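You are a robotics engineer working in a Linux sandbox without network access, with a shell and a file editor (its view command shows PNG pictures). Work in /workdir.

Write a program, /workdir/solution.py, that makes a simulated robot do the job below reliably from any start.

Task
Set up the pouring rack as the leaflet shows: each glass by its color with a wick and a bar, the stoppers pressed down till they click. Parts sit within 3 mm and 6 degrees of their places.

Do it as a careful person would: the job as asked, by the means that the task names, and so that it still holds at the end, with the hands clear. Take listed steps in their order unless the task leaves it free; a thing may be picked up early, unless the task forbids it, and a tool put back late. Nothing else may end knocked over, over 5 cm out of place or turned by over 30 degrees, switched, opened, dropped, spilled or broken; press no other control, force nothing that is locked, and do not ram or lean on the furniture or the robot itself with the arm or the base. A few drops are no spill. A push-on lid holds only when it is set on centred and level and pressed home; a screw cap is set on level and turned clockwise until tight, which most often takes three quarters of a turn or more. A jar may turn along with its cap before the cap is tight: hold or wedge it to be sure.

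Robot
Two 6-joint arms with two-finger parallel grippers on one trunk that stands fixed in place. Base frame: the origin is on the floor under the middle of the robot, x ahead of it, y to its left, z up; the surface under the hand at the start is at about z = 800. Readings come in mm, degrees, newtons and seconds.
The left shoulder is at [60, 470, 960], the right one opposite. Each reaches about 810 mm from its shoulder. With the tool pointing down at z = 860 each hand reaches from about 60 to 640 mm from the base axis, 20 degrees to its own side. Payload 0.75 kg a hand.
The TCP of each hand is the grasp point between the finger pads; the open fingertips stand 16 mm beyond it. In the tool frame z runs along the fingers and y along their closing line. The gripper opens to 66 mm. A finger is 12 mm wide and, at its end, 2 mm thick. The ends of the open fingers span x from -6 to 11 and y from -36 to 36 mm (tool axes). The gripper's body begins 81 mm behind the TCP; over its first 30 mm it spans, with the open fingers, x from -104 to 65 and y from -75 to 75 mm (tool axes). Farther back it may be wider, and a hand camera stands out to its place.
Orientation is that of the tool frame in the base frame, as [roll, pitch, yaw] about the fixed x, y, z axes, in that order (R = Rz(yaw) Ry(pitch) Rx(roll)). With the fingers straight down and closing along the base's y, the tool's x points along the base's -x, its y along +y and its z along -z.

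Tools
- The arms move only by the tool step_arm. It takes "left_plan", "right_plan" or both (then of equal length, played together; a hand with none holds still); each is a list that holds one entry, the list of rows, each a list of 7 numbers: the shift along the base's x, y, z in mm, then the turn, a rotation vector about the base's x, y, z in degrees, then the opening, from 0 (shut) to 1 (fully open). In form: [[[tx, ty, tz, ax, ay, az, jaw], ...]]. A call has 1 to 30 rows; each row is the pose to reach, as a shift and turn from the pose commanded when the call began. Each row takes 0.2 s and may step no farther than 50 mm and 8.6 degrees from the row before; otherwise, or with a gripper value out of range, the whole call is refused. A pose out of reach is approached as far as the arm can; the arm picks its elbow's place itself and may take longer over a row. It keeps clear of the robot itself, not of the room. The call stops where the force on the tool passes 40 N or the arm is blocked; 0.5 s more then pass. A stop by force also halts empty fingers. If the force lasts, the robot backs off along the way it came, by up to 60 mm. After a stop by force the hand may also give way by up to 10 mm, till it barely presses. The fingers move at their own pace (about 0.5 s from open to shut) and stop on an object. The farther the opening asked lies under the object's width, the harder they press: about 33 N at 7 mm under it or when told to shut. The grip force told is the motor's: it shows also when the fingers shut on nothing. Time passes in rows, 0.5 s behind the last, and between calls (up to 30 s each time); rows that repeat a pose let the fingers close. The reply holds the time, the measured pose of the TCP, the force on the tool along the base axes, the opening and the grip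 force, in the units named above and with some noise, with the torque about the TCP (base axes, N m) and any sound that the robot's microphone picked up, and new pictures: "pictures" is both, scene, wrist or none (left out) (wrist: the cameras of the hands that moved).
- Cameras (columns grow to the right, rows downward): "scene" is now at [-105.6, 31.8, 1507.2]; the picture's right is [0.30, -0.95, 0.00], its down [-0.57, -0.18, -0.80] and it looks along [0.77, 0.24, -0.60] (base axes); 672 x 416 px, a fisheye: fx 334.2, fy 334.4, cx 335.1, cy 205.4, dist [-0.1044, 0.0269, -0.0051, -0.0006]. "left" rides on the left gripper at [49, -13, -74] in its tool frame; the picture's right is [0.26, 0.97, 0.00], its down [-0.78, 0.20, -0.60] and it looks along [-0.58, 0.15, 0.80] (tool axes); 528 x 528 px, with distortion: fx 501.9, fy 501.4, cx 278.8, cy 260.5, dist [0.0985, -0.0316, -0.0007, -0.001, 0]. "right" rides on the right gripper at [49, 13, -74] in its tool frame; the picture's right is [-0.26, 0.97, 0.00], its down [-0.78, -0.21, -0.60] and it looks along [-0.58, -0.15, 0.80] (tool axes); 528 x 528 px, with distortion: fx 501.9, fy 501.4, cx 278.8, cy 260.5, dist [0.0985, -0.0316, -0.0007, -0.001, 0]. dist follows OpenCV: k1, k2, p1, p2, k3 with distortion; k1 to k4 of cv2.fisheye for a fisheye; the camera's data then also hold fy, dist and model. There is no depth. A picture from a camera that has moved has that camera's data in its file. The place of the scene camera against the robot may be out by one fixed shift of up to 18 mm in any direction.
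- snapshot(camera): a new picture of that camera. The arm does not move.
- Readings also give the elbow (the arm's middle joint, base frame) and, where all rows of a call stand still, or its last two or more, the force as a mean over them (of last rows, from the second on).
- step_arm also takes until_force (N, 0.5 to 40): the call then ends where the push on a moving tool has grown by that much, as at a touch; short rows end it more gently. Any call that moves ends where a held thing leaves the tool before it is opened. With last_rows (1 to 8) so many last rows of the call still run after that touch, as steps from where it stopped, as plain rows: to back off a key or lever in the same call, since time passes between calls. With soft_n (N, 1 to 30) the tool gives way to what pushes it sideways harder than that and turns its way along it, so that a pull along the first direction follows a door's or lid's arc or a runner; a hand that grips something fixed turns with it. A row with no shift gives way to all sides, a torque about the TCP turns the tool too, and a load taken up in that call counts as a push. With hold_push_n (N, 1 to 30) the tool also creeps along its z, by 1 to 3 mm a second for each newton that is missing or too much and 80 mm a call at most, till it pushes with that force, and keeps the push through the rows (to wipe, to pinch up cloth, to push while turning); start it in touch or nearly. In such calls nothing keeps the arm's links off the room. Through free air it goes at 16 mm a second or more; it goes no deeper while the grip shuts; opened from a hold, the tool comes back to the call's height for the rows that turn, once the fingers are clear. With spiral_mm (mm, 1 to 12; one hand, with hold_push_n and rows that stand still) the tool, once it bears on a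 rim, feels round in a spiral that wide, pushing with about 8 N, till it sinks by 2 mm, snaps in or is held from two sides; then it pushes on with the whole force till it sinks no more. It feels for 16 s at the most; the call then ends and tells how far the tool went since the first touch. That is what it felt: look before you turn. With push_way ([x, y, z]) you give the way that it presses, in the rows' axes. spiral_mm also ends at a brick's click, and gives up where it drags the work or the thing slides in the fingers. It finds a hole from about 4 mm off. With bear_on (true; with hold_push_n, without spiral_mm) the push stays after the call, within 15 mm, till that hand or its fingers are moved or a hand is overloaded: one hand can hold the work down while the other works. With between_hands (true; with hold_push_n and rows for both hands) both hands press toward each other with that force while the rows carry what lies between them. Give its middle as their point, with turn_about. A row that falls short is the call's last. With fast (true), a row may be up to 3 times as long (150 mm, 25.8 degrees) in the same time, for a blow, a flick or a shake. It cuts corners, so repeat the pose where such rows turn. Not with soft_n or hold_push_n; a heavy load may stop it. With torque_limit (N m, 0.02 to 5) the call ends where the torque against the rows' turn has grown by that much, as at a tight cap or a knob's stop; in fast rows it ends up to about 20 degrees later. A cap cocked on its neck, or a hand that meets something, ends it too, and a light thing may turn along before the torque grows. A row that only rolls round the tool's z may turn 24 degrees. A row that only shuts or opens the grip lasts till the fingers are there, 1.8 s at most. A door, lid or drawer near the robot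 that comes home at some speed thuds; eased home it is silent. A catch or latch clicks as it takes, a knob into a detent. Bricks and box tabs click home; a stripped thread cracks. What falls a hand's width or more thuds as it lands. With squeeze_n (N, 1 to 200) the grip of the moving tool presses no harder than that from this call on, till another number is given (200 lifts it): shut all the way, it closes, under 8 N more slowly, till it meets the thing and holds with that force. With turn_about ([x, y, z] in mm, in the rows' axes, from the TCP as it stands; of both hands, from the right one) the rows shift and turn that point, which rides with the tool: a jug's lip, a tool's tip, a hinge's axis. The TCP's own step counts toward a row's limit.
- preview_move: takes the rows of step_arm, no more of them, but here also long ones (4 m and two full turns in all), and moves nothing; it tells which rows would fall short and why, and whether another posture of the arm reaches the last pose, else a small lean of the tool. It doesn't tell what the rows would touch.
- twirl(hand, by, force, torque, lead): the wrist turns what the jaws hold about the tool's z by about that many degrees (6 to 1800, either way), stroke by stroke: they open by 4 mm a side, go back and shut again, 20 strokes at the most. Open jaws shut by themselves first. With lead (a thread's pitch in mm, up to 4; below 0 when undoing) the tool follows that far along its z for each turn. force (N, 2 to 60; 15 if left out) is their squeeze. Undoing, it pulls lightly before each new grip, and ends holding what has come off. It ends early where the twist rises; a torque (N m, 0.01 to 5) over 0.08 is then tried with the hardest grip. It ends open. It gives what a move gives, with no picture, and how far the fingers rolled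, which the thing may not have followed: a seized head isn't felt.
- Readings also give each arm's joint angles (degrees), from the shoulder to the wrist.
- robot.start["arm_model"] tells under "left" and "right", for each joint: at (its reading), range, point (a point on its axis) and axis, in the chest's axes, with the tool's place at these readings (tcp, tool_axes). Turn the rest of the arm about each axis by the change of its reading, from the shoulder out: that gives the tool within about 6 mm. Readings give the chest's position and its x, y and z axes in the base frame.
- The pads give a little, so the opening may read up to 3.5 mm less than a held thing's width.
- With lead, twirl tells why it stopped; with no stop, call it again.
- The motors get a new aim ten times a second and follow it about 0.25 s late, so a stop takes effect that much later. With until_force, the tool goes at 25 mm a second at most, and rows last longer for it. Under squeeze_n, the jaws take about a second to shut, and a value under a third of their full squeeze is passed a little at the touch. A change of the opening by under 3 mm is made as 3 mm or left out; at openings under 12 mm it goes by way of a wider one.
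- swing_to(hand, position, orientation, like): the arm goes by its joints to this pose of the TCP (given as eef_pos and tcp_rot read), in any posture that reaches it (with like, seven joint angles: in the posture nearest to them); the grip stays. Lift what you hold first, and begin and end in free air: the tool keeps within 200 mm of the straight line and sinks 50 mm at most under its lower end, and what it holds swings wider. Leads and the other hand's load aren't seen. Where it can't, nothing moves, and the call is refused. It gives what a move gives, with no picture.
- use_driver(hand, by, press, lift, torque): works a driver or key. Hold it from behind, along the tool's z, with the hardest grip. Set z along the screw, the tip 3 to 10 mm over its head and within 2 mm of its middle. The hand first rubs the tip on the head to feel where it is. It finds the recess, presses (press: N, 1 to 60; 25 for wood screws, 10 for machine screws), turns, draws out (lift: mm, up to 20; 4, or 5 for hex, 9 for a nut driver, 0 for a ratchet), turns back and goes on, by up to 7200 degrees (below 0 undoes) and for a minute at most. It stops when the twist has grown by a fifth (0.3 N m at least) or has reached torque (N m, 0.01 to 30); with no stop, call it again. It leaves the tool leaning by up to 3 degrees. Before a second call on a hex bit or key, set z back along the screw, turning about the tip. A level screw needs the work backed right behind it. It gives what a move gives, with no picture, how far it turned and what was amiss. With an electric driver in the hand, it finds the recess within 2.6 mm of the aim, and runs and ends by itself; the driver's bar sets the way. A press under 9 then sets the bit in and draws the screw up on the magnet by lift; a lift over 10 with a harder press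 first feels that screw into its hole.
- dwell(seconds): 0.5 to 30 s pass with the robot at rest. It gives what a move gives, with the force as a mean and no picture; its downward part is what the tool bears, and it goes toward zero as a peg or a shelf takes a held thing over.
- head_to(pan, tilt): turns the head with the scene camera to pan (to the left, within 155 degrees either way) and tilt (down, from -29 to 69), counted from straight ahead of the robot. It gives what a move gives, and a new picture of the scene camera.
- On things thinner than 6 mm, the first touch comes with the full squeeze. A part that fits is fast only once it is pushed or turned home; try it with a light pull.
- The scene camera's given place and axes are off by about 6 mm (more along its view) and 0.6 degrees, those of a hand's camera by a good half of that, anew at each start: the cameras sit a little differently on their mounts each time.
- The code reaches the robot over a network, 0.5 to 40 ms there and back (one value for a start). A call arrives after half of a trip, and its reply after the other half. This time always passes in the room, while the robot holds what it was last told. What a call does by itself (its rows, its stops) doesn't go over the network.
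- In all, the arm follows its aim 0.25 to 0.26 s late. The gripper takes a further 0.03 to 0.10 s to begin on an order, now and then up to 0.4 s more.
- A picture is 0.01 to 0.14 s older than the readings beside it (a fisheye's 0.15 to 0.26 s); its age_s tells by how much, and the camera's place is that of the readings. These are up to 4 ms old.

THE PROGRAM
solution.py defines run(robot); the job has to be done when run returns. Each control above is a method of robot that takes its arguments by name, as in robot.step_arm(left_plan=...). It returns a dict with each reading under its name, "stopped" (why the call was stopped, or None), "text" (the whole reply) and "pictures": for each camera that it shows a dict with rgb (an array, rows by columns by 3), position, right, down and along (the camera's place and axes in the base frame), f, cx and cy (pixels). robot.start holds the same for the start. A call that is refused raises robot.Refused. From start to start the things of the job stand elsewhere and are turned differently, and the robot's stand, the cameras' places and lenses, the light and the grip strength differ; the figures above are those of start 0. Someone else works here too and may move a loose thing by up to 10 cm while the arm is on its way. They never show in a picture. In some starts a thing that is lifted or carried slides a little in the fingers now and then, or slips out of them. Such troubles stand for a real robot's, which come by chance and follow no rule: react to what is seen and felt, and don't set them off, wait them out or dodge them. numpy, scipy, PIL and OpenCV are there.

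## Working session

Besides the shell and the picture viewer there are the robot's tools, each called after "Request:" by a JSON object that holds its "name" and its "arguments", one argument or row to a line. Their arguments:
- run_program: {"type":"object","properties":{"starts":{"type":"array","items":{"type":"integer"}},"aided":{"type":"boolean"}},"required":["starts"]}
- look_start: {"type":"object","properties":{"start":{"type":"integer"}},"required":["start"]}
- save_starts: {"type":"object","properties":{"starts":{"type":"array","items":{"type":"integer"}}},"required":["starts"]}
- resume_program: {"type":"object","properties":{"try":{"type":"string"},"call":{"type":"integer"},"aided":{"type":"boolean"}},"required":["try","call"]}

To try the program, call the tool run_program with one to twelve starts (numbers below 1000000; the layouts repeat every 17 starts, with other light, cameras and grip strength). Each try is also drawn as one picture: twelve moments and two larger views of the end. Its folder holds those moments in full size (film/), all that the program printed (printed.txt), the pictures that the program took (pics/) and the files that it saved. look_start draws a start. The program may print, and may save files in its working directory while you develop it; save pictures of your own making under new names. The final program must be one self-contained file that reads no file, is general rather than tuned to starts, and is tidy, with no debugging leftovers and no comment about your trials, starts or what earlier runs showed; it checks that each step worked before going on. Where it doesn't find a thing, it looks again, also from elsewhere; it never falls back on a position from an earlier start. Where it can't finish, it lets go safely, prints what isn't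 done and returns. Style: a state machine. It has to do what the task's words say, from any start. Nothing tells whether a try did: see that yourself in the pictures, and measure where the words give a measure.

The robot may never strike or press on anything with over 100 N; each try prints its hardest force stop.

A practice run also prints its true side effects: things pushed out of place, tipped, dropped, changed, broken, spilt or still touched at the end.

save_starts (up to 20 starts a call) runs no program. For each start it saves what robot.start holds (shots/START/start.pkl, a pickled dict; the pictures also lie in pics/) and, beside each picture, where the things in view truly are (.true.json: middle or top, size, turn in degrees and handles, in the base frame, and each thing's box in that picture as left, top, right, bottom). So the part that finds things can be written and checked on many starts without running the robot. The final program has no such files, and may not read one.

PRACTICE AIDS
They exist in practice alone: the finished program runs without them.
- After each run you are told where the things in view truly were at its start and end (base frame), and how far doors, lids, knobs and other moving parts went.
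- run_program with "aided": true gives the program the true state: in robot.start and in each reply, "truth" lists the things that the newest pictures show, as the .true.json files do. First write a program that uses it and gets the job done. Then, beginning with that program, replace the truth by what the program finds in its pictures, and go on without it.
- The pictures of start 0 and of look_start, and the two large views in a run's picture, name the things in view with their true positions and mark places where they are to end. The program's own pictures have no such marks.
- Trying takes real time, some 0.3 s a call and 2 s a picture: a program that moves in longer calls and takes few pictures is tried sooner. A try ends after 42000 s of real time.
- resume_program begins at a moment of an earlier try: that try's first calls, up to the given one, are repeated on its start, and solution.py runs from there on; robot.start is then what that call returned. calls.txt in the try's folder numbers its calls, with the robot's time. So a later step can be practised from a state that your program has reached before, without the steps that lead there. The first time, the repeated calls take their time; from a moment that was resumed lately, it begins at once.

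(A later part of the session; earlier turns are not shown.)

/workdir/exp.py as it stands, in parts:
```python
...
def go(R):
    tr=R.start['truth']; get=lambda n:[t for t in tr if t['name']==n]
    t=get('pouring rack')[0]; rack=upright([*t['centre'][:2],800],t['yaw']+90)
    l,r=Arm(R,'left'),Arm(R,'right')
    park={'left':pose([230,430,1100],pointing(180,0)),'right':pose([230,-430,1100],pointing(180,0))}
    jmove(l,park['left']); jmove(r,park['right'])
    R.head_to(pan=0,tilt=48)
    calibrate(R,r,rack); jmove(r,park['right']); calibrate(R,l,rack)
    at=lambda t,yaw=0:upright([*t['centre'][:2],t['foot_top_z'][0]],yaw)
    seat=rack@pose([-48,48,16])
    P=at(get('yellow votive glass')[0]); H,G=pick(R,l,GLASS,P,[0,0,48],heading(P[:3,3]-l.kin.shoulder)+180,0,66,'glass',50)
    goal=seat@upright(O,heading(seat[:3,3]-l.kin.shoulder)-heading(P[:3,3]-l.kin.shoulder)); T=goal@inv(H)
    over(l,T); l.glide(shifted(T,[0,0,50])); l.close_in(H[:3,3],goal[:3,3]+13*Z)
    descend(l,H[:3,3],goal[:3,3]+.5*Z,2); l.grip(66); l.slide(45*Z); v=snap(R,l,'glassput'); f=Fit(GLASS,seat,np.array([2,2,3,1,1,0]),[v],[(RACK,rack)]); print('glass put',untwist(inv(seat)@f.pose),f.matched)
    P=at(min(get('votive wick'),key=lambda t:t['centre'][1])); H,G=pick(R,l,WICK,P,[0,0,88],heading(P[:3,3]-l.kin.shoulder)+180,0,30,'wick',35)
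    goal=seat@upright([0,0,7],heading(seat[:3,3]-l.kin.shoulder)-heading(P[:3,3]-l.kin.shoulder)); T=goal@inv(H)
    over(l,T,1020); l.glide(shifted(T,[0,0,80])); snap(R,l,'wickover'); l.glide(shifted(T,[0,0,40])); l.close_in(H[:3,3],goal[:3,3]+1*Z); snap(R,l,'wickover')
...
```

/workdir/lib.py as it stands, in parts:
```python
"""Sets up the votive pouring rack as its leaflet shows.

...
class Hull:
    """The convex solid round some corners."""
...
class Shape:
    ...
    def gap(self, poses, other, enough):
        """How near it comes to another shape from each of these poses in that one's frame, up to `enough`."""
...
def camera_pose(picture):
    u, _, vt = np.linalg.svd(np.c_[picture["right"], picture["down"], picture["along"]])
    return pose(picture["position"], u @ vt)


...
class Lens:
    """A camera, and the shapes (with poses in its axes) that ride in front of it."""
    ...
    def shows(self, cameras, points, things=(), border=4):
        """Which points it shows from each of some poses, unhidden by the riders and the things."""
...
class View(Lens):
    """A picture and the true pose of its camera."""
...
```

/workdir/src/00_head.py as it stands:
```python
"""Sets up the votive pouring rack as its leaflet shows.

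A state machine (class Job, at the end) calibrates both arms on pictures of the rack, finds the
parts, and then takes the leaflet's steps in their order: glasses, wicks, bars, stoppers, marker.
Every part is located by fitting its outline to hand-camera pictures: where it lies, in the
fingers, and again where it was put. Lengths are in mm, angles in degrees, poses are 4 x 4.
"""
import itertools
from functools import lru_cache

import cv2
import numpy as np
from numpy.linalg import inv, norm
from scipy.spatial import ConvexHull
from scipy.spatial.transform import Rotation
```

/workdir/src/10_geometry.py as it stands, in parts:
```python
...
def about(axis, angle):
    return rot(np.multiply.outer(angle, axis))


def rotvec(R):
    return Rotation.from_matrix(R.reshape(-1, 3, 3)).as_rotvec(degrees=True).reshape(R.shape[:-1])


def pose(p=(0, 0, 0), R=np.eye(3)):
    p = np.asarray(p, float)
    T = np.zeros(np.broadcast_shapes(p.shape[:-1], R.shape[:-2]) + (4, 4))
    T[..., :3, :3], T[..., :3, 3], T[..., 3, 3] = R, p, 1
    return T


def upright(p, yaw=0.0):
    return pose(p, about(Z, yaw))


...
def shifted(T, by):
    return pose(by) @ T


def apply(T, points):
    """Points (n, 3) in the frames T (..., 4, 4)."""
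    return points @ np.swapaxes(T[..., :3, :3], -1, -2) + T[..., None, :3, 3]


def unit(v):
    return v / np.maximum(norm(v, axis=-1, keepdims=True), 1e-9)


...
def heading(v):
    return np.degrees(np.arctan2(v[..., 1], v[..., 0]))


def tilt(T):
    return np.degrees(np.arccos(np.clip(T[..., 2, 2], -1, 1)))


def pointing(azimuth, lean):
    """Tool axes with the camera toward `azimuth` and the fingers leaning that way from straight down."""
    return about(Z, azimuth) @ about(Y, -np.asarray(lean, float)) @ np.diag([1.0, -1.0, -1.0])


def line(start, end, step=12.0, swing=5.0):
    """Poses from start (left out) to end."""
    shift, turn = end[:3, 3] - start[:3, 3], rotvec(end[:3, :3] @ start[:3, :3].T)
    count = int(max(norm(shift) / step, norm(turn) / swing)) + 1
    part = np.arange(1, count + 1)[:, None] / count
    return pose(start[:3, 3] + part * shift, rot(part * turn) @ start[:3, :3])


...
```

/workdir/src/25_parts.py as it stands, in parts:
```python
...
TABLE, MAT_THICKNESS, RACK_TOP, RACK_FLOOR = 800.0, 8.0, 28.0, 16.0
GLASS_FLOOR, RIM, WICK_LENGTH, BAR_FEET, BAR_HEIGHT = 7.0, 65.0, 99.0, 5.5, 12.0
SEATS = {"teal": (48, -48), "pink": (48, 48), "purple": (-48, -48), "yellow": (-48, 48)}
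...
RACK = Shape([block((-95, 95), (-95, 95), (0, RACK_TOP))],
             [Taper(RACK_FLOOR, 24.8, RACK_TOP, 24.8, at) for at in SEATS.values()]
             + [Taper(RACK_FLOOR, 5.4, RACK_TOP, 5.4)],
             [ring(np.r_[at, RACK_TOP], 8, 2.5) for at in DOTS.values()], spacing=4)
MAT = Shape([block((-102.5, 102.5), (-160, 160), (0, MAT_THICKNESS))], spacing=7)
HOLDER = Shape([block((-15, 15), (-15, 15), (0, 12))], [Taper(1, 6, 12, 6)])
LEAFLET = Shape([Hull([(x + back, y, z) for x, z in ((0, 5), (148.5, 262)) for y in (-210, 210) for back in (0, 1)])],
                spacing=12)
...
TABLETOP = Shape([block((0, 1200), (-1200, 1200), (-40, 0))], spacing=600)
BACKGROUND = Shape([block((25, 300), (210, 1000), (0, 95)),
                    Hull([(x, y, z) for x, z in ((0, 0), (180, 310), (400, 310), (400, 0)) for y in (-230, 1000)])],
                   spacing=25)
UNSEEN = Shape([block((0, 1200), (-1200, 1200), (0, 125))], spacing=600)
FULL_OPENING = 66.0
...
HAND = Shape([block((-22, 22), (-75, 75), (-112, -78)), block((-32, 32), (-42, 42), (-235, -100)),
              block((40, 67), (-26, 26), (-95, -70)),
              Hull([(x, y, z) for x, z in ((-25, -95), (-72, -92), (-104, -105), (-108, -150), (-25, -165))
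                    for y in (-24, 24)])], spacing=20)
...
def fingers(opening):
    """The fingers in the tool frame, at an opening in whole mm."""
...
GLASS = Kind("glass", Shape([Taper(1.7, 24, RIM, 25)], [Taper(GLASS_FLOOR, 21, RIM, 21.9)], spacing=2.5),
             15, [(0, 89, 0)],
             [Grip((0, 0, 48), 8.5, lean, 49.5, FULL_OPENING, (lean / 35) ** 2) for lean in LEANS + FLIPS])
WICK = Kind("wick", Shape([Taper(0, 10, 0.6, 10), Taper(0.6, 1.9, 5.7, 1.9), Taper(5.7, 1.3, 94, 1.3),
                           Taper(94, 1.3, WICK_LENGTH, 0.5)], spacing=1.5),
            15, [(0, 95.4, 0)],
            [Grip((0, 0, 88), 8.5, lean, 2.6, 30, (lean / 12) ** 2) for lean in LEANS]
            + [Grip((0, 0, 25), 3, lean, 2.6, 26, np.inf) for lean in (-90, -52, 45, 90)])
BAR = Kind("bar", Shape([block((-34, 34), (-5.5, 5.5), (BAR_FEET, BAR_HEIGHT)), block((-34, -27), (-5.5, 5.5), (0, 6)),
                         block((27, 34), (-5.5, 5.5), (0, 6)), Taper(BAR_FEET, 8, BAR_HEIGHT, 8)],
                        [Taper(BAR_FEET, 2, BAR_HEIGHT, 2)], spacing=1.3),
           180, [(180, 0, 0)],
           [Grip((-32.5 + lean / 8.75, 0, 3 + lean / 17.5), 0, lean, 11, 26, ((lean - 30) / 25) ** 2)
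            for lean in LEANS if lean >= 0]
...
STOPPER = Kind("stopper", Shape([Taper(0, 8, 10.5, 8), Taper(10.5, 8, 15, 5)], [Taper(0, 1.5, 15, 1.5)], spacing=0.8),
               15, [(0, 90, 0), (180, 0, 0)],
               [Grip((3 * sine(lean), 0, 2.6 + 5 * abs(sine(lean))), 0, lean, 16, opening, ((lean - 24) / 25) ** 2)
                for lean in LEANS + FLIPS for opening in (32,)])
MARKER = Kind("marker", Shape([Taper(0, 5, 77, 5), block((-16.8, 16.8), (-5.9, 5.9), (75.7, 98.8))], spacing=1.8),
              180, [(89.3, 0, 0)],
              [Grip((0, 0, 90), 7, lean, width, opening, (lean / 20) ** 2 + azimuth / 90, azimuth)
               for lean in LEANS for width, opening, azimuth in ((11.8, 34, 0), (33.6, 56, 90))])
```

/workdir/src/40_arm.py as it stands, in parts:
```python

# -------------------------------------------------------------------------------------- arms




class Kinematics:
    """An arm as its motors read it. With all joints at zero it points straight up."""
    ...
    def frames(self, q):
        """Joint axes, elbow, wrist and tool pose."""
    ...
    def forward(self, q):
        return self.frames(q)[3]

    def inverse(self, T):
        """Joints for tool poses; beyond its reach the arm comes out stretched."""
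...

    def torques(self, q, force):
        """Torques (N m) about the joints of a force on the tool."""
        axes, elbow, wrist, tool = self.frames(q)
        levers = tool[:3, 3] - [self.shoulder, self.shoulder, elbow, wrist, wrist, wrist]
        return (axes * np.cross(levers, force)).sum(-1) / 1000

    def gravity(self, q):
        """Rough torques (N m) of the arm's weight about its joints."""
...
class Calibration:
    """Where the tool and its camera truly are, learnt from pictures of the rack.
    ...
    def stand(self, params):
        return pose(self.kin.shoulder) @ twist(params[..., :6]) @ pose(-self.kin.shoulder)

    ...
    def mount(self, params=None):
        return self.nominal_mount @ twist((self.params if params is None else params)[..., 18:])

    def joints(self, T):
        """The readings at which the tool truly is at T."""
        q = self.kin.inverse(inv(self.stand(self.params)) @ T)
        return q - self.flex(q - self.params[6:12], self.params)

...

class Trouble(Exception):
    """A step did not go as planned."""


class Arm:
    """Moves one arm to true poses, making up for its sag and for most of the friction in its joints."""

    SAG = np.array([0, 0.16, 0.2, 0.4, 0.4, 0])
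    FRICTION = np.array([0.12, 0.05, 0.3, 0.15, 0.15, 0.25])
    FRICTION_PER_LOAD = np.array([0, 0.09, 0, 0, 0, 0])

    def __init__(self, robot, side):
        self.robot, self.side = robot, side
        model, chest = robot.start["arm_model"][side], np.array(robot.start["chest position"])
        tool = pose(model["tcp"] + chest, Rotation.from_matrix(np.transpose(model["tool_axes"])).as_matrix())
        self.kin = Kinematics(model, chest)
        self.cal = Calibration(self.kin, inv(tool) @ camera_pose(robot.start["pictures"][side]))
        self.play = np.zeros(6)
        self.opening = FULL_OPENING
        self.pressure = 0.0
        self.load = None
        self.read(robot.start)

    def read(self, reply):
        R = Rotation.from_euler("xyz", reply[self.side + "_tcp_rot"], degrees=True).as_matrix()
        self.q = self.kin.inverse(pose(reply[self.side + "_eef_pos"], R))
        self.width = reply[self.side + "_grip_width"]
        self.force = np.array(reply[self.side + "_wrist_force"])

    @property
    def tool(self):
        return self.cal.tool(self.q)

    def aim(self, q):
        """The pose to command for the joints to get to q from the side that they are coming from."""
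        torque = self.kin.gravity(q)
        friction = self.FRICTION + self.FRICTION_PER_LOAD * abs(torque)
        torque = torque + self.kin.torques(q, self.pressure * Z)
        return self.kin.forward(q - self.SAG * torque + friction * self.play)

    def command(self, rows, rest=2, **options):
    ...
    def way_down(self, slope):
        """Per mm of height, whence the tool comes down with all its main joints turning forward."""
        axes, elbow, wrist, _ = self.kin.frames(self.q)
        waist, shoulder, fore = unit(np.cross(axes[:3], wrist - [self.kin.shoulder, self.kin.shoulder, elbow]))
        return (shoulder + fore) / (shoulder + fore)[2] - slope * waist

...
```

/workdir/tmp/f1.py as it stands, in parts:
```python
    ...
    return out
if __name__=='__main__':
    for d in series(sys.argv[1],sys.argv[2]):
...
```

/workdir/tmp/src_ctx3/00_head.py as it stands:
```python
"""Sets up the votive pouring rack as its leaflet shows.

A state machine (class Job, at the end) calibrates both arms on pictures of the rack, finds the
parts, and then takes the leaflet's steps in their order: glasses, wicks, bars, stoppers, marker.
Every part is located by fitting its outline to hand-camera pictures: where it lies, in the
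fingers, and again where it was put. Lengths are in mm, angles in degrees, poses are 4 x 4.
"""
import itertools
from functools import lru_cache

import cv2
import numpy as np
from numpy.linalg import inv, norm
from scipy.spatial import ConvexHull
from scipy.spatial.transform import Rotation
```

```bash
cd /workdir && python3 - <<'E'
p='src/40_arm.py'; s=open(p).read()
head=s[:s.index('class Trouble')]
head=head.replace('''# -------------------------------------------------------------------------------------- arms




''','''
# -------------------------------------------------------------------------------------- arms

''').replace('''arms



class''','''arms

class''')
head=head.replace('''    def torques(self, q, force):''','''    def way_down(self, q):
        """Per mm of height, whence the tool comes down with all its main joints turning forward."""
        axes, elbow, wrist, _ = self.frames(q)
        waist, shoulder, fore = (unit(np.cross(axes[..., j, :], wrist - pivot))
                                 for j, pivot in enumerate((self.shoulder, self.shoulder, elbow)))
        return (shoulder + fore) / (shoulder + fore)[..., 2:] - 0.12 * waist

    def torques(self, q, force):''')
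tail='''class Trouble(Exception):
    """A step did not go as planned."""


class Arm:
    """Moves one arm to true poses, making up for its sag and for most of the friction in its joints."""

    LOWEST = np.array([-168, -98, 27, -150, 15, -171])
    HIGHEST = np.array([168, 66, 160, 150, 121, 171])
    EASE = np.array([5, 4, 9, 20, 5, 4])
    PACE = np.array([4, 4, 5, 7, 6, 8])
    SAG = np.array([0, 0.16, 0.2, 0.4, 0.4, 0])
    FRICTION = np.array([0.12, 0.05, 0.3, 0.15, 0.15, 0.25])
    FRICTION_PER_LOAD = np.array([0, 0.09, 0, 0, 0, 0])

    def __init__(self, robot, side):
        self.robot, self.side = robot, side
        model, chest = robot.start["arm_model"][side], np.array(robot.start["chest position"])
        tool = pose(model["tcp"] + chest, Rotation.from_matrix(np.transpose(model["tool_axes"])).as_matrix())
        self.picture = robot.start["pictures"][side]
        self.kin = Kinematics(model, chest)
        self.cal = Calibration(self.kin, inv(tool) @ camera_pose(self.picture))
        self.parking = pose(self.kin.shoulder * [1, 0.92, 1] + [170, 0, 140], pointing(180, 0))
        self.play, self.opening, self.pressure = np.zeros(6), FULL_OPENING, 0.0
        self.part, self.hold = None, None
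        self.read(robot.start)

    def read(self, reply):
        R = Rotation.from_euler("xyz", reply[self.side + "_tcp_rot"], degrees=True).as_matrix()
        self.q = self.kin.inverse(pose(reply[self.side + "_eef_pos"], R))
        self.width = reply[self.side + "_grip_width"]
        self.force = np.array(reply[self.side + "_wrist_force"])
        self.heard = reply.get("heard")

    @property
    def tool(self):
        return self.cal.tool(self.q)

    @property
    def load(self):
        """The shape that it holds, if any, with its pose in the tool frame."""
        return [(self.part.shape, self.hold)] if self.part else []

    @property
    def riders(self):
        """What its camera has in front of it."""
        back = inv(self.cal.mount())
        return [(shape, back @ T) for shape, T in [(fingers(round(self.width)), np.eye(4)), *self.load]]

    def strain(self, q):
        """How near postures are to the ends of the joints' ranges; infinite beyond them."""
        room = np.minimum(q - self.LOWEST, self.HIGHEST - q) / self.EASE
        return np.where(room < 0, np.inf, 1.5 * np.exp(-abs(room))).sum(-1)

    def aim(self, q):
        """The pose to command for the joints to get to q from the side that they are coming from."""
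        torque = self.kin.gravity(q)
        friction = self.FRICTION + self.FRICTION_PER_LOAD * abs(torque)
        torque = torque + self.kin.torques(q, self.pressure * Z)
        return self.kin.forward(q - self.SAG * torque + friction * self.play)

    def command(self, rows, rest=2):
        rows = [[*map(float, row), self.opening / FULL_OPENING] for row in [*rows, *[rows[-1]] * rest]]
        try:
            reply = self.robot.step_arm(**{self.side + "_plan": [rows]})
        except self.robot.Refused as refusal:
            raise Trouble(f"a move of the {self.side} arm was refused: {refusal}") from None
        self.read(reply)
        if reply["stopped"]:
            raise Trouble(f"the {self.side} arm stopped: {reply['stopped']}")

    def follow(self, path, turning=True, pressure=0.0):
        """Goes through a list of joint readings; without `turning` by shifts alone, which are more exact."""
        aims, previous = [self.aim(self.q)], self.q
        for q, self.pressure in zip(path, np.linspace(self.pressure, pressure, len(path) + 1)[1:]):
            self.play = np.clip(self.play + (q - previous) / 0.1, -1, 1)
            aim, previous = self.aim(q), q
            if not turning:
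                aim = shifted(aims[0], (aim - aims[0])[:3] @ [0, 0, -self.kin.hand, 1])
            aims.extend(line(aims[-1], aim, 48, 8.3))
        for first in range(0, len(aims) - 1, 20):
            origin, poses = aims[first], np.array(aims[first + 1:first + 21])
            rows = np.c_[poses[:, :3, 3] - origin[:3, 3], rotvec(poses[:, :3, :3] @ origin[:3, :3].T)]
            self.command(rows.round(4), rest=2 * (first + 21 >= len(aims)))

    def straight(self, *stops, step=10.0):
        """The joint readings along straight lines from here through some tool poses."""
        stops = [self.tool, *stops]
        path = self.cal.joints(np.vstack([line(a, b, step) for a, b in zip(stops, stops[1:])]))
        return path + self.q - self.cal.joints(stops[0])

    def swing(self, start, end):
        """The joint readings along a gently started and ended move from one posture to another."""
        count = int(1.3 * (abs(end - start) / self.PACE).max()) + 1
        return start + (end - start) * (1 - np.cos(np.pi * np.arange(1, count + 1) / count))[:, None] / 2

    def raised(self, T, height):
        """Tool poses so much higher, drawn toward the shoulder as far as the arm's reach demands."""
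        T = shifted(T, np.multiply.outer(height, Z))
        wrist = T[..., :3, 3] - self.kin.hand * T[..., :3, 2] - self.cal.stand(self.cal.params)[:3] @ [*self.kin.shoulder, 1]
        out = wrist * [1, 1, 0]
        excess = norm(out, axis=-1) - np.sqrt((self.kin.upper + self.kin.fore - 9) ** 2 - wrist[..., 2] ** 2)
        return shifted(T, -np.maximum(excess, 0)[..., None] * unit(out))

    def off(self, point, target):
        """The way from a point of the tool frame to a target."""
        return target - apply(self.tool, point[None])[0]

    def edge_on(self, shift):
        """Makes a small shift in which neither shoulder nor elbow turns back, as friction would hold them."""
        path = self.straight(shifted(self.tool, shift), step=8)
        path[:, 1:3] = np.maximum(path[:, 1:3], self.q[1:3])
        self.follow(path, turning=False)

    def close_in(self, point, target, R, height):
        """Brings a point of the tool frame down on a target from so high above it, with the tool's axes at R."""
        T = pose(target - R @ point, R)
        way = self.kin.way_down(self.cal.joints(T))
        top = shifted(T, height * way)
        self.follow(self.straight(shifted(top, 6 * Z), top, shifted(T, 0.6 * height * way)))
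        for share in (0.3, 0.12, 0):
            self.edge_on(self.off(point, target + share * height * way))

    def lower(self, point, target):
        """Takes a point of the tool frame down to a target in short steps; tells the height left if it is blocked."""
        free, height = self.force[2], -self.off(point, target)[2]
        for aim in np.linspace(height, 0, int(max(height, 0) / 4.5) + 2)[1:]:
            self.edge_on(self.off(point, target + aim * Z))
            if self.force[2] > free + 5:
                break
        return -self.off(point, target)[2]

    def grip(self, opening):
        if opening != self.opening:
            self.opening = opening
            self.command([np.zeros(6)])

    def look(self):
        self.picture = self.robot.snapshot(camera=self.side)["pictures"][self.side]
        self.q = self.kin.inverse(camera_pose(self.picture) @ inv(self.cal.nominal_mount))
        return View(self.picture, self.tool @ self.cal.mount(), self.riders)
'''
open(p,'w').write(head+tail)
E
sed -n 1,12p src/40_arm.py
cat > src/50_bench.py <<'E'


# ------------------------------------------------------------------------------------- the bench

class Part:
    """A part where it was last seen, and the place in the rack that it fills, if any."""

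    def __init__(self, kind, T):
        self.kind, self.shape, self.pose = kind, kind.shape, T
        self.seat = self.place = None

    @property
    def centre(self):
        return apply(self.pose, self.shape.centre[None])[0]

    def __str__(self):
        return f"{self.seat + ' ' if self.seat else ''}{self.kind.name}"


class Place:
    """Where a part belongs, in the rack's frame, and the place that it rests on."""

    def __init__(self, kind, seat, height, below=None):
        self.kind, self.seat, self.below = kind, seat, below
        self.local = upright([*SEATS.get(seat, (0, 0)), RACK_FLOOR + height], 90)
        self.part = None

    def __str__(self):
        return f"{self.kind.name} of the {self.seat} seat" if self.seat else self.kind.name


def leaflet_steps():
    """The places that each of the leaflet's steps fills."""
    steps, below = [], {}
    for kind, height in ((GLASS, 0), (WICK, GLASS_FLOOR), (BAR, RIM - BAR_FEET),
                         (STOPPER, RIM - BAR_FEET + BAR_HEIGHT)):
        below = {seat: Place(kind, seat, height, below.get(seat)) for seat in SEATS}
        steps.append(list(below.values()))
    return steps + [[Place(MARKER, None, 0)]]


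class Bench:
    """What is known to stand on the table."""

    def __init__(self):
        self.rack = self.leaflet = None
        self.mats, self.parts, self.complete = [], [], False

    def solids(self, *but):
        """The shapes, with poses, that may hide something."""
        things = [(part.shape, part.pose) for part in self.parts if part not in but and part.pose is not None]
        if self.rack is not None and RACK not in but:
            things.append((RACK, self.rack))
        return things + [(HOLDER, mat @ HOLDER_ON_MAT) for mat in self.mats[1:]]

    def obstacles(self, *but):
        things = [(TABLETOP if self.complete else UNSEEN, pose(TABLE * Z)), *self.solids(*but)]
        return things + [(MAT, mat) for mat in self.mats] + [(BACKGROUND, self.leaflet)] * (self.leaflet is not None)

    def level(self, points):
        """The height of the table or mat under some points."""
        points = points * [1, 1, 0] + (TABLE + MAT_THICKNESS / 2) * Z
        return TABLE + MAT_THICKNESS * np.any([MAT.distance(apply(inv(mat), points)) < 0 for mat in self.mats], 0)

    def free_spots(self, part):
        """Flat spots on and between the mats, and the room round each."""
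        corners = np.vstack([apply(mat, MAT.solids[0].corners) for mat in self.mats])
        spots = np.mgrid[200:650:10, -700:700:10, TABLE + 4:TABLE + 5].reshape(3, -1).T
        spots = spots[Hull(corners + (corners - corners.mean(0)) * [0, 0, 9]).distance(spots) < -22]
        spots[:, 2] = self.level(spots)
        radius = norm(part.shape.skin[:, :2], axis=1).max()
        rim = about(Z, np.arange(0, 360, 30))[..., 0] * (radius + 8)
        spots = spots[(self.level((spots[:, None] + rim).reshape(-1, 3)).reshape(-1, 12) == spots[:, 2:]).all(1)]
        room = np.min([shape.distance(apply(inv(T), spots + 10 * Z)) for shape, T in self.solids(part)], 0) - radius
        return spots[room > 14], room[room > 14]


def crowding(tools, bodies, things):
    """How close some shapes on the tool come to the things at each tool pose; infinite where it is too close.

    Each body is a shape, its pose in the tool frame and the least gap that it needs.
    """
    costs, poses = np.zeros(tools.shape[:-2]).ravel(), tools.reshape(-1, 4, 4)
    for (shape, T, least), (other, where) in itertools.product(bodies, things):
        left = np.flatnonzero(np.isfinite(costs))
        room = (shape.gap(inv(where) @ poses[left] @ T, other, least + 15) - least) / 3.5
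        costs[left] += np.where(room < 0, np.inf, 2 * np.exp(-abs(room)) - 2 * np.exp(-15 / 3.5))
    return costs.reshape(tools.shape[:-2])
E
cat > src/60_plan.py <<'E'


# ---------------------------------------------------------------------------------- planning

class Move:
    """One carry: an arm takes a part by a grip and sets it down at a pose, which may be a place in the rack."""

    def __init__(self, arm, part, grip, turn, to, place):
        self.arm, self.part, self.grip, self.turn, self.to, self.place = arm, part, grip, turn, to, place


def levelled(kind, T):
    """The pose of a round part with its y axis level, as a lying one has to be gripped along that."""
    return T @ upright(np.zeros(3), heading(T[2, :2]) if kind.round else 0)


class Planner:
    """Chooses grips, ways and viewpoints that are within the arms' reach and clear of the things."""

    RELAY = 2.5

    def __init__(self, bench, arms):
        self.bench, self.arms = bench, arms
        self.setbacks = Counter()

    def rate(self, arm, part, T, holds, opening):
        """The cost of having the part at T, for each of its like turns and each of some tool poses in its frame."""
        tools = (T @ part.kind.turns)[:, None] @ holds
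        q = arm.cal.joints(tools)
        slant = arm.kin.way_down(q) * 18
        costs = np.maximum(arm.strain(q), arm.strain(arm.cal.joints(shifted(tools, slant + 45 * Z))))
        things = [(part.shape, T), *self.bench.obstacles(part)]
        bodies = [(HAND, np.eye(4), 7), (fingers(round(opening)), np.eye(4), 1.2)]
        for shift, weight in ((0 * slant, 0.5), (slant, 0.5), (slant + 25 * Z, 0.3), (0 * slant + 35 * Z, 0.3)):
            left = np.isfinite(costs)
            costs[left] += weight * crowding(shifted(tools, shift)[left], bodies, things)
        return costs

    def table(self, part, T):
        """The costs of having the part at T, by arm, like turn and grip."""
        grips = part.kind.grips
        costs = np.zeros((len(self.arms), len(part.kind.turns), len(grips)))
        for opening in {grip.opening for grip in grips}:
            which = [i for i, grip in enumerate(grips) if grip.opening == opening]
            for row, arm in zip(costs, self.arms):
                row[:, which] = self.rate(arm, part, T, np.array([grips[i].pose for i in which]), opening)
        return costs

    def source(self, part):
        part.pose = levelled(part.kind, part.pose)
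        setbacks = [[self.setbacks[part, arm, grip] for grip in part.kind.grips] for arm in self.arms]
        return self.table(part, part.pose) + np.array(setbacks)[:, None]

    def target(self, part, place):
        faults = [[grip.fault + self.setbacks[place, arm, grip] for grip in part.kind.grips] for arm in self.arms]
        return self.table(part, self.bench.rack @ place.local).min(1) + faults

    def relays(self, part):
        """Poses to put a part down at on its way: first those that both arms reach, then roomy ones."""
        spots, room = self.bench.free_spots(part)
        reach = np.array([norm((spots - arm.kin.shoulder)[:, :2], axis=1) for arm in self.arms])
        near = reach[np.argmin([norm(part.centre - arm.kin.shoulder) for arm in self.arms])]
        for costs in (reach.max(0) - np.minimum(room, 50), abs(near - 430) / 3 - np.minimum(room, 110)):
            for _ in range(min(4, len(spots))):
                spot = spots[costs.argmin()]
                costs = costs + 1e3 * (norm(spots - spot, axis=1) < 35)
                for rest in part.kind.rests[:1 + (tilt(part.pose) > 45)]:
                    spun = part.kind.round and tilt(rest) < 45
                    for yaw in range(0, 1 if spun else 360 if tilt(rest) > 45 else 180, 45):
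                        yield levelled(part.kind, upright(spot, yaw) @ rest)

    def first_move(self, part, source, targets):
        """The first move on the cheapest way to one of some places (with their costs), by relays if need be."""
        stops = [(self.bench.rack @ place.local, place, costs, 0.0) for place, costs in targets]
        if min((source.min(1) + costs).min() for _, costs in targets) > self.RELAY + 3:
            relays = [(T, self.table(part, T).min(1)) for T in self.relays(part)]
            for _ in range(2):
                onward = np.min([costs + rest for _, _, costs, rest in stops], 0)
                stops += [(T, None, costs, (costs + onward).min() + self.RELAY) for T, costs in relays]
        totals = np.array([source + costs[:, None] + rest for _, _, costs, rest in stops])
        stop, arm, turn, grip = np.unravel_index(totals.argmin(), totals.shape)
        if np.isfinite(totals.min()):
            return Move(self.arms[arm], part, part.kind.grips[grip], part.kind.turns[turn], *stops[stop][:2])

    def next_move(self, parts, places):
        """A move toward filling one of the places with one of the parts; the hardest places come first."""
        sources = [self.source(part) for part in parts]
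        targets = [self.target(parts[0], place) for place in places]
        costs = np.array([[min((source.min(1) + target).min(), 2 * self.RELAY + source.min() + target.min(), 50)
                           if part.seat in (None, place.seat) else 1e3 for target, place in zip(targets, places)]
                          for source, part in zip(sources, parts)])
        pairs = zip(*linear_sum_assignment(costs))
        for i, j in sorted(pairs, key=lambda pair: sources[pair[0]].min() - 0.5 * min(targets[pair[1]].min(), 9)):
            if move := self.first_move(parts[i], sources[i], [(places[j], targets[j])]):
                return move

    def aside(self, part):
        """A move that takes a part out of the way."""
        source = self.source(part)
        for T in reversed(list(self.relays(part))):
            totals = source + self.table(part, T).min(1)[:, None]
            arm, turn, grip = np.unravel_index(totals.argmin(), totals.shape)
            if np.isfinite(totals.min()) and norm(T[:3, 3] - part.pose[:3, 3]) > 50:
                return Move(self.arms[arm], part, part.kind.grips[grip], part.kind.turns[turn], T, None)

    def bodies(self, arm, least):
        shapes = [(HAND, np.eye(4)), (fingers(round(arm.width)), np.eye(4)), *arm.load]
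        return [(shape, T, least) for shape, T in shapes]

    def unease(self, arm, tools, least):
        """The cost of tool poses in free air."""
        costs = arm.strain(arm.cal.joints(tools))
        left = np.isfinite(costs)
        costs[left] += 0.5 * crowding(tools[left], self.bodies(arm, least), self.bench.obstacles())
        return costs

    def way(self, arm, T):
        """Joint readings that lead straight up, over the things and straight down to a tool pose."""
        things, heights = self.bench.obstacles(), np.array([0, 30, 60, 100, 150, 210.0])
        ups, downs = (arm.cal.joints(arm.raised(end, heights)) for end in (arm.tool, T))
        ups[0], downs[0] = arm.q, arm.cal.joints(T)
        for i, j in sorted(itertools.product(range(len(heights)), repeat=2), key=lambda pair: heights[list(pair)].sum()):
            tools = arm.cal.tool(np.linspace(ups[i], downs[j], int(abs(downs[j] - ups[i]).max() / 1.5) + 2))
            far = np.min([norm(tools[:, :3, 3] - end[:3, 3], axis=1) for end in (arm.tool, T)], 0) > 70
            if all(np.isfinite(crowding(poses, self.bodies(arm, least), things)).all()
                   for poses, least in ((tools[far], 24), (tools[~far], 8))):
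                up = arm.straight(*arm.raised(arm.tool, heights[1:i + 1]), step=15) if i else np.zeros((0, 6))
                down = [arm.swing(downs[k], downs[k - 1]) for k in range(j, 0, -1)]
                return np.vstack([up, arm.swing(ups[i], downs[j]), *down])
        raise Trouble(f"the {arm.side} arm has no free way")

    def vantages(self, arm, around, points, things):
        """Two tool poses above `around` that show some points well, from different sides; the nearer one last."""
        offsets = np.mgrid[-44:45:22, -44:45:22, 25:126:25].reshape(3, -1).T
        tools = shifted(around, offsets)
        costs = self.unease(arm, tools, 9) + norm(offsets, axis=1) / 45
        tools, costs = tools[np.isfinite(costs)], costs[np.isfinite(costs)]
        if len(tools) < 2:
            raise Trouble(f"the {arm.side} arm has no place to look from")
        cameras, points = tools @ arm.cal.mount(), points[::len(points) // 50 + 1]
        shown = Lens(arm.picture, arm.riders).shows(cameras, points, things, border=25).mean(1)
        costs += 6 * (1 - shown / max(shown.max(), 0.01))
        sights = unit(cameras[:, :3, 3] - points.mean(0))
        parallax = np.degrees(norm(sights[:, None] - sights, axis=-1))
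        pairs = 1.3 * costs + costs[:, None] + 4 * np.exp(-(parallax / 13) ** 2)
        return tools[list(np.unravel_index(pairs.argmin(), pairs.shape))]

    def outlooks(self, arm, aim, distances, leans):
        """Tool poses that have a point in the upper, free half of the picture; their postures and costs."""
        distance, lean, azimuth = np.array(list(itertools.product(distances, leans, range(0, 360, 15)))).T
        R, camera = pointing(azimuth, lean), arm.cal.mount()
        tools = pose(aim - np.einsum("nij,nj->ni", R, apply(camera, np.outer(distance, [0, -0.17, 1]))), R)
        costs = self.unease(arm, tools, 20)
        left = np.isfinite(costs)
        return tools[left], arm.cal.joints(tools[left]), costs[left]
E
python3 - <<'E'
p='/workdir/src/00_head.py'; s=open(p).read()
s=s.replace('import itertools\n','import itertools\nfrom collections import Counter\n').replace('from scipy.spatial import ConvexHull','from scipy.optimize import linear_sum_assignment\nfrom scipy.spatial import ConvexHull')
open(p,'w').write(s)
p='/workdir/src/25_parts.py'; s=open(p).read()
s=s.replace('LEAFLET = Shape','HOLDER_ON_MAT = pose([56, -125, MAT_THICKNESS])\nLEAFLET = Shape')
open(p,'w').write(s)
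E
python3 build.py; python3 -c "import lib"
```

```text
# -------------------------------------------------------------------------------------- arms

class Kinematics:
    """An arm as its motors read it. With all joints at zero it points straight up."""

    def __init__(self, model, chest):
        points = np.array(model["point"]) + chest
        self.shoulder = points[1]
        upper = points[3] - points[1]
        self.upper = norm(upper)
```

```bash
cd /workdir && cat > tmp/sim.py <<'E'
"""offline planner test from the truth"""
import sys; sys.path.insert(0,'/workdir')
from dv import *
KINDS={'glass':GLASS,'wick':WICK,'bar':BAR,'stopper':STOPPER,'marker':MARKER}
class Fake:
    def __init__(s,start): s.start=start
def truth(s):
    L=head(s); T={}
    for n,kw,r,tag in L:
        for t in r.get('truth',[]): T[(t['name'],tuple(np.round(np.array(t['centre'])/3)))]=t
    return list(T.values())
def parts_of(tr):
    out=[]
    for t in tr:
        k=KINDS.get(t['name'].split()[-1])
        if not k: continue
        p=Part(k,None); R=about(Z,t['yaw'])
        if t['tilt']>45: R=R@about(Y,90)
        elif k is GLASS and t['tilt']>5: R=about(X,-t['tilt'])
        p.pose=pose(t['centre'],R)@pose(-k.shape.centre*[0,0,1])
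        if k is GLASS: p.seat=t['name'].split()[0]
        if k is BAR and t['tilt']>3: p.pose[2,3]=808
        if t['tilt']==0: p.pose[2,3]=t['foot_top_z'][0]
        if k is STOPPER and t['tilt']>45: p.pose[2,3]=round((t['centre'][2])/8)*8
        out.append(p)
    return out
def bench_of(s):
    L=head(s); tr=truth(s); b=Bench()
    t=[t for t in tr if t['name']=='pouring rack'][0]; b.rack=upright([*t['centre'][:2],800],t['yaw']+90)
    for n in('glass board','bar board'):
        t=[t for t in tr if t['name']==n][0]; b.mats.append(upright([*t['centre'][:2],800],t['yaw']+90))
    b.leaflet=b.mats[1]@pose([130,28,0]); b.parts=parts_of(tr); b.complete=True
    return b,[Arm(Fake(L[0][2]),sd) for sd in('left','right')]
if __name__=='__main__':
  for s in map(int,sys.argv[1].split(',')):
    b,arms=bench_of(s); P=Planner(b,arms); o=f'{s}: n={len(b.parts)} '; t0=time.time()
    for step in leaflet_steps():
        for _ in range(12):
            places=[p for p in step if not p.part]; parts=[p for p in b.parts if p.kind is step[0].kind and not p.place]
            if not places or not parts: break
            m=P.next_move(parts,places)
            if not m: o+=f' FAIL[{[(str(p),p.centre.round().tolist()) for p in parts]}]'; break
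            lean=round(np.degrees(np.arcsin(np.clip(m.grip.pose[2,0],-1,1))))
            c=P.source(m.part)[arms.index(m.arm),:,m.part.kind.grips.index(m.grip)].min()
            c2=P.table(m.part,m.to)[arms.index(m.arm),:,m.part.kind.grips.index(m.grip)].min()
            o+=f" {m.part.kind.name[0]}{m.arm.side[0].upper()}{lean}>{m.place.seat[:2] if m.place and m.place.seat else m.to[:2,3].round().astype(int).tolist()}({c:.0f},{c2:.0f})"
            m.part.pose=m.to
            if m.place: m.place.part=m.part; m.part.place=m.place
        o+=' |'
    print(o,'%.0fs'%(time.time()-t0),flush=True)
E
export OMP_NUM_THREADS=1 OPENBLAS_NUM_THREADS=1; (python3 tmp/sim.py 0,4,5 & python3 tmp/sim.py 6,7,13; wait)
```

```text
Traceback (most recent call last):
  File "/workdir/tmp/sim.py", line 36, in <module>
    b,arms=bench_of(s); P=Planner(b,arms); o=f'{s}: n={len(b.parts)} '; t0=time.time()
           ~~~~~~~~^^^
  File "/workdir/tmp/sim.py", line 31, in bench_of
    t=[t for t in tr if t['name']==n][0]; b.mats.append(upright([*t['centre'][:2],800],t['yaw']+90))
      ~~~~~~~~~~~~~~~~~~~~~~~~~~~~~~~^^^
IndexError: list index out of range
Traceback (most recent call last):
  File "/workdir/tmp/sim.py", line 36, in <module>
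    b,arms=bench_of(s); P=Planner(b,arms); o=f'{s}: n={len(b.parts)} '; t0=time.time()
           ~~~~~~~~^^^
  File "/workdir/tmp/sim.py", line 31, in bench_of
    t=[t for t in tr if t['name']==n][0]; b.mats.append(upright([*t['centre'][:2],800],t['yaw']+90))
      ~~~~~~~~~~~~~~~~~~~~~~~~~~~~~~~^^^
IndexError: list index out of range
```

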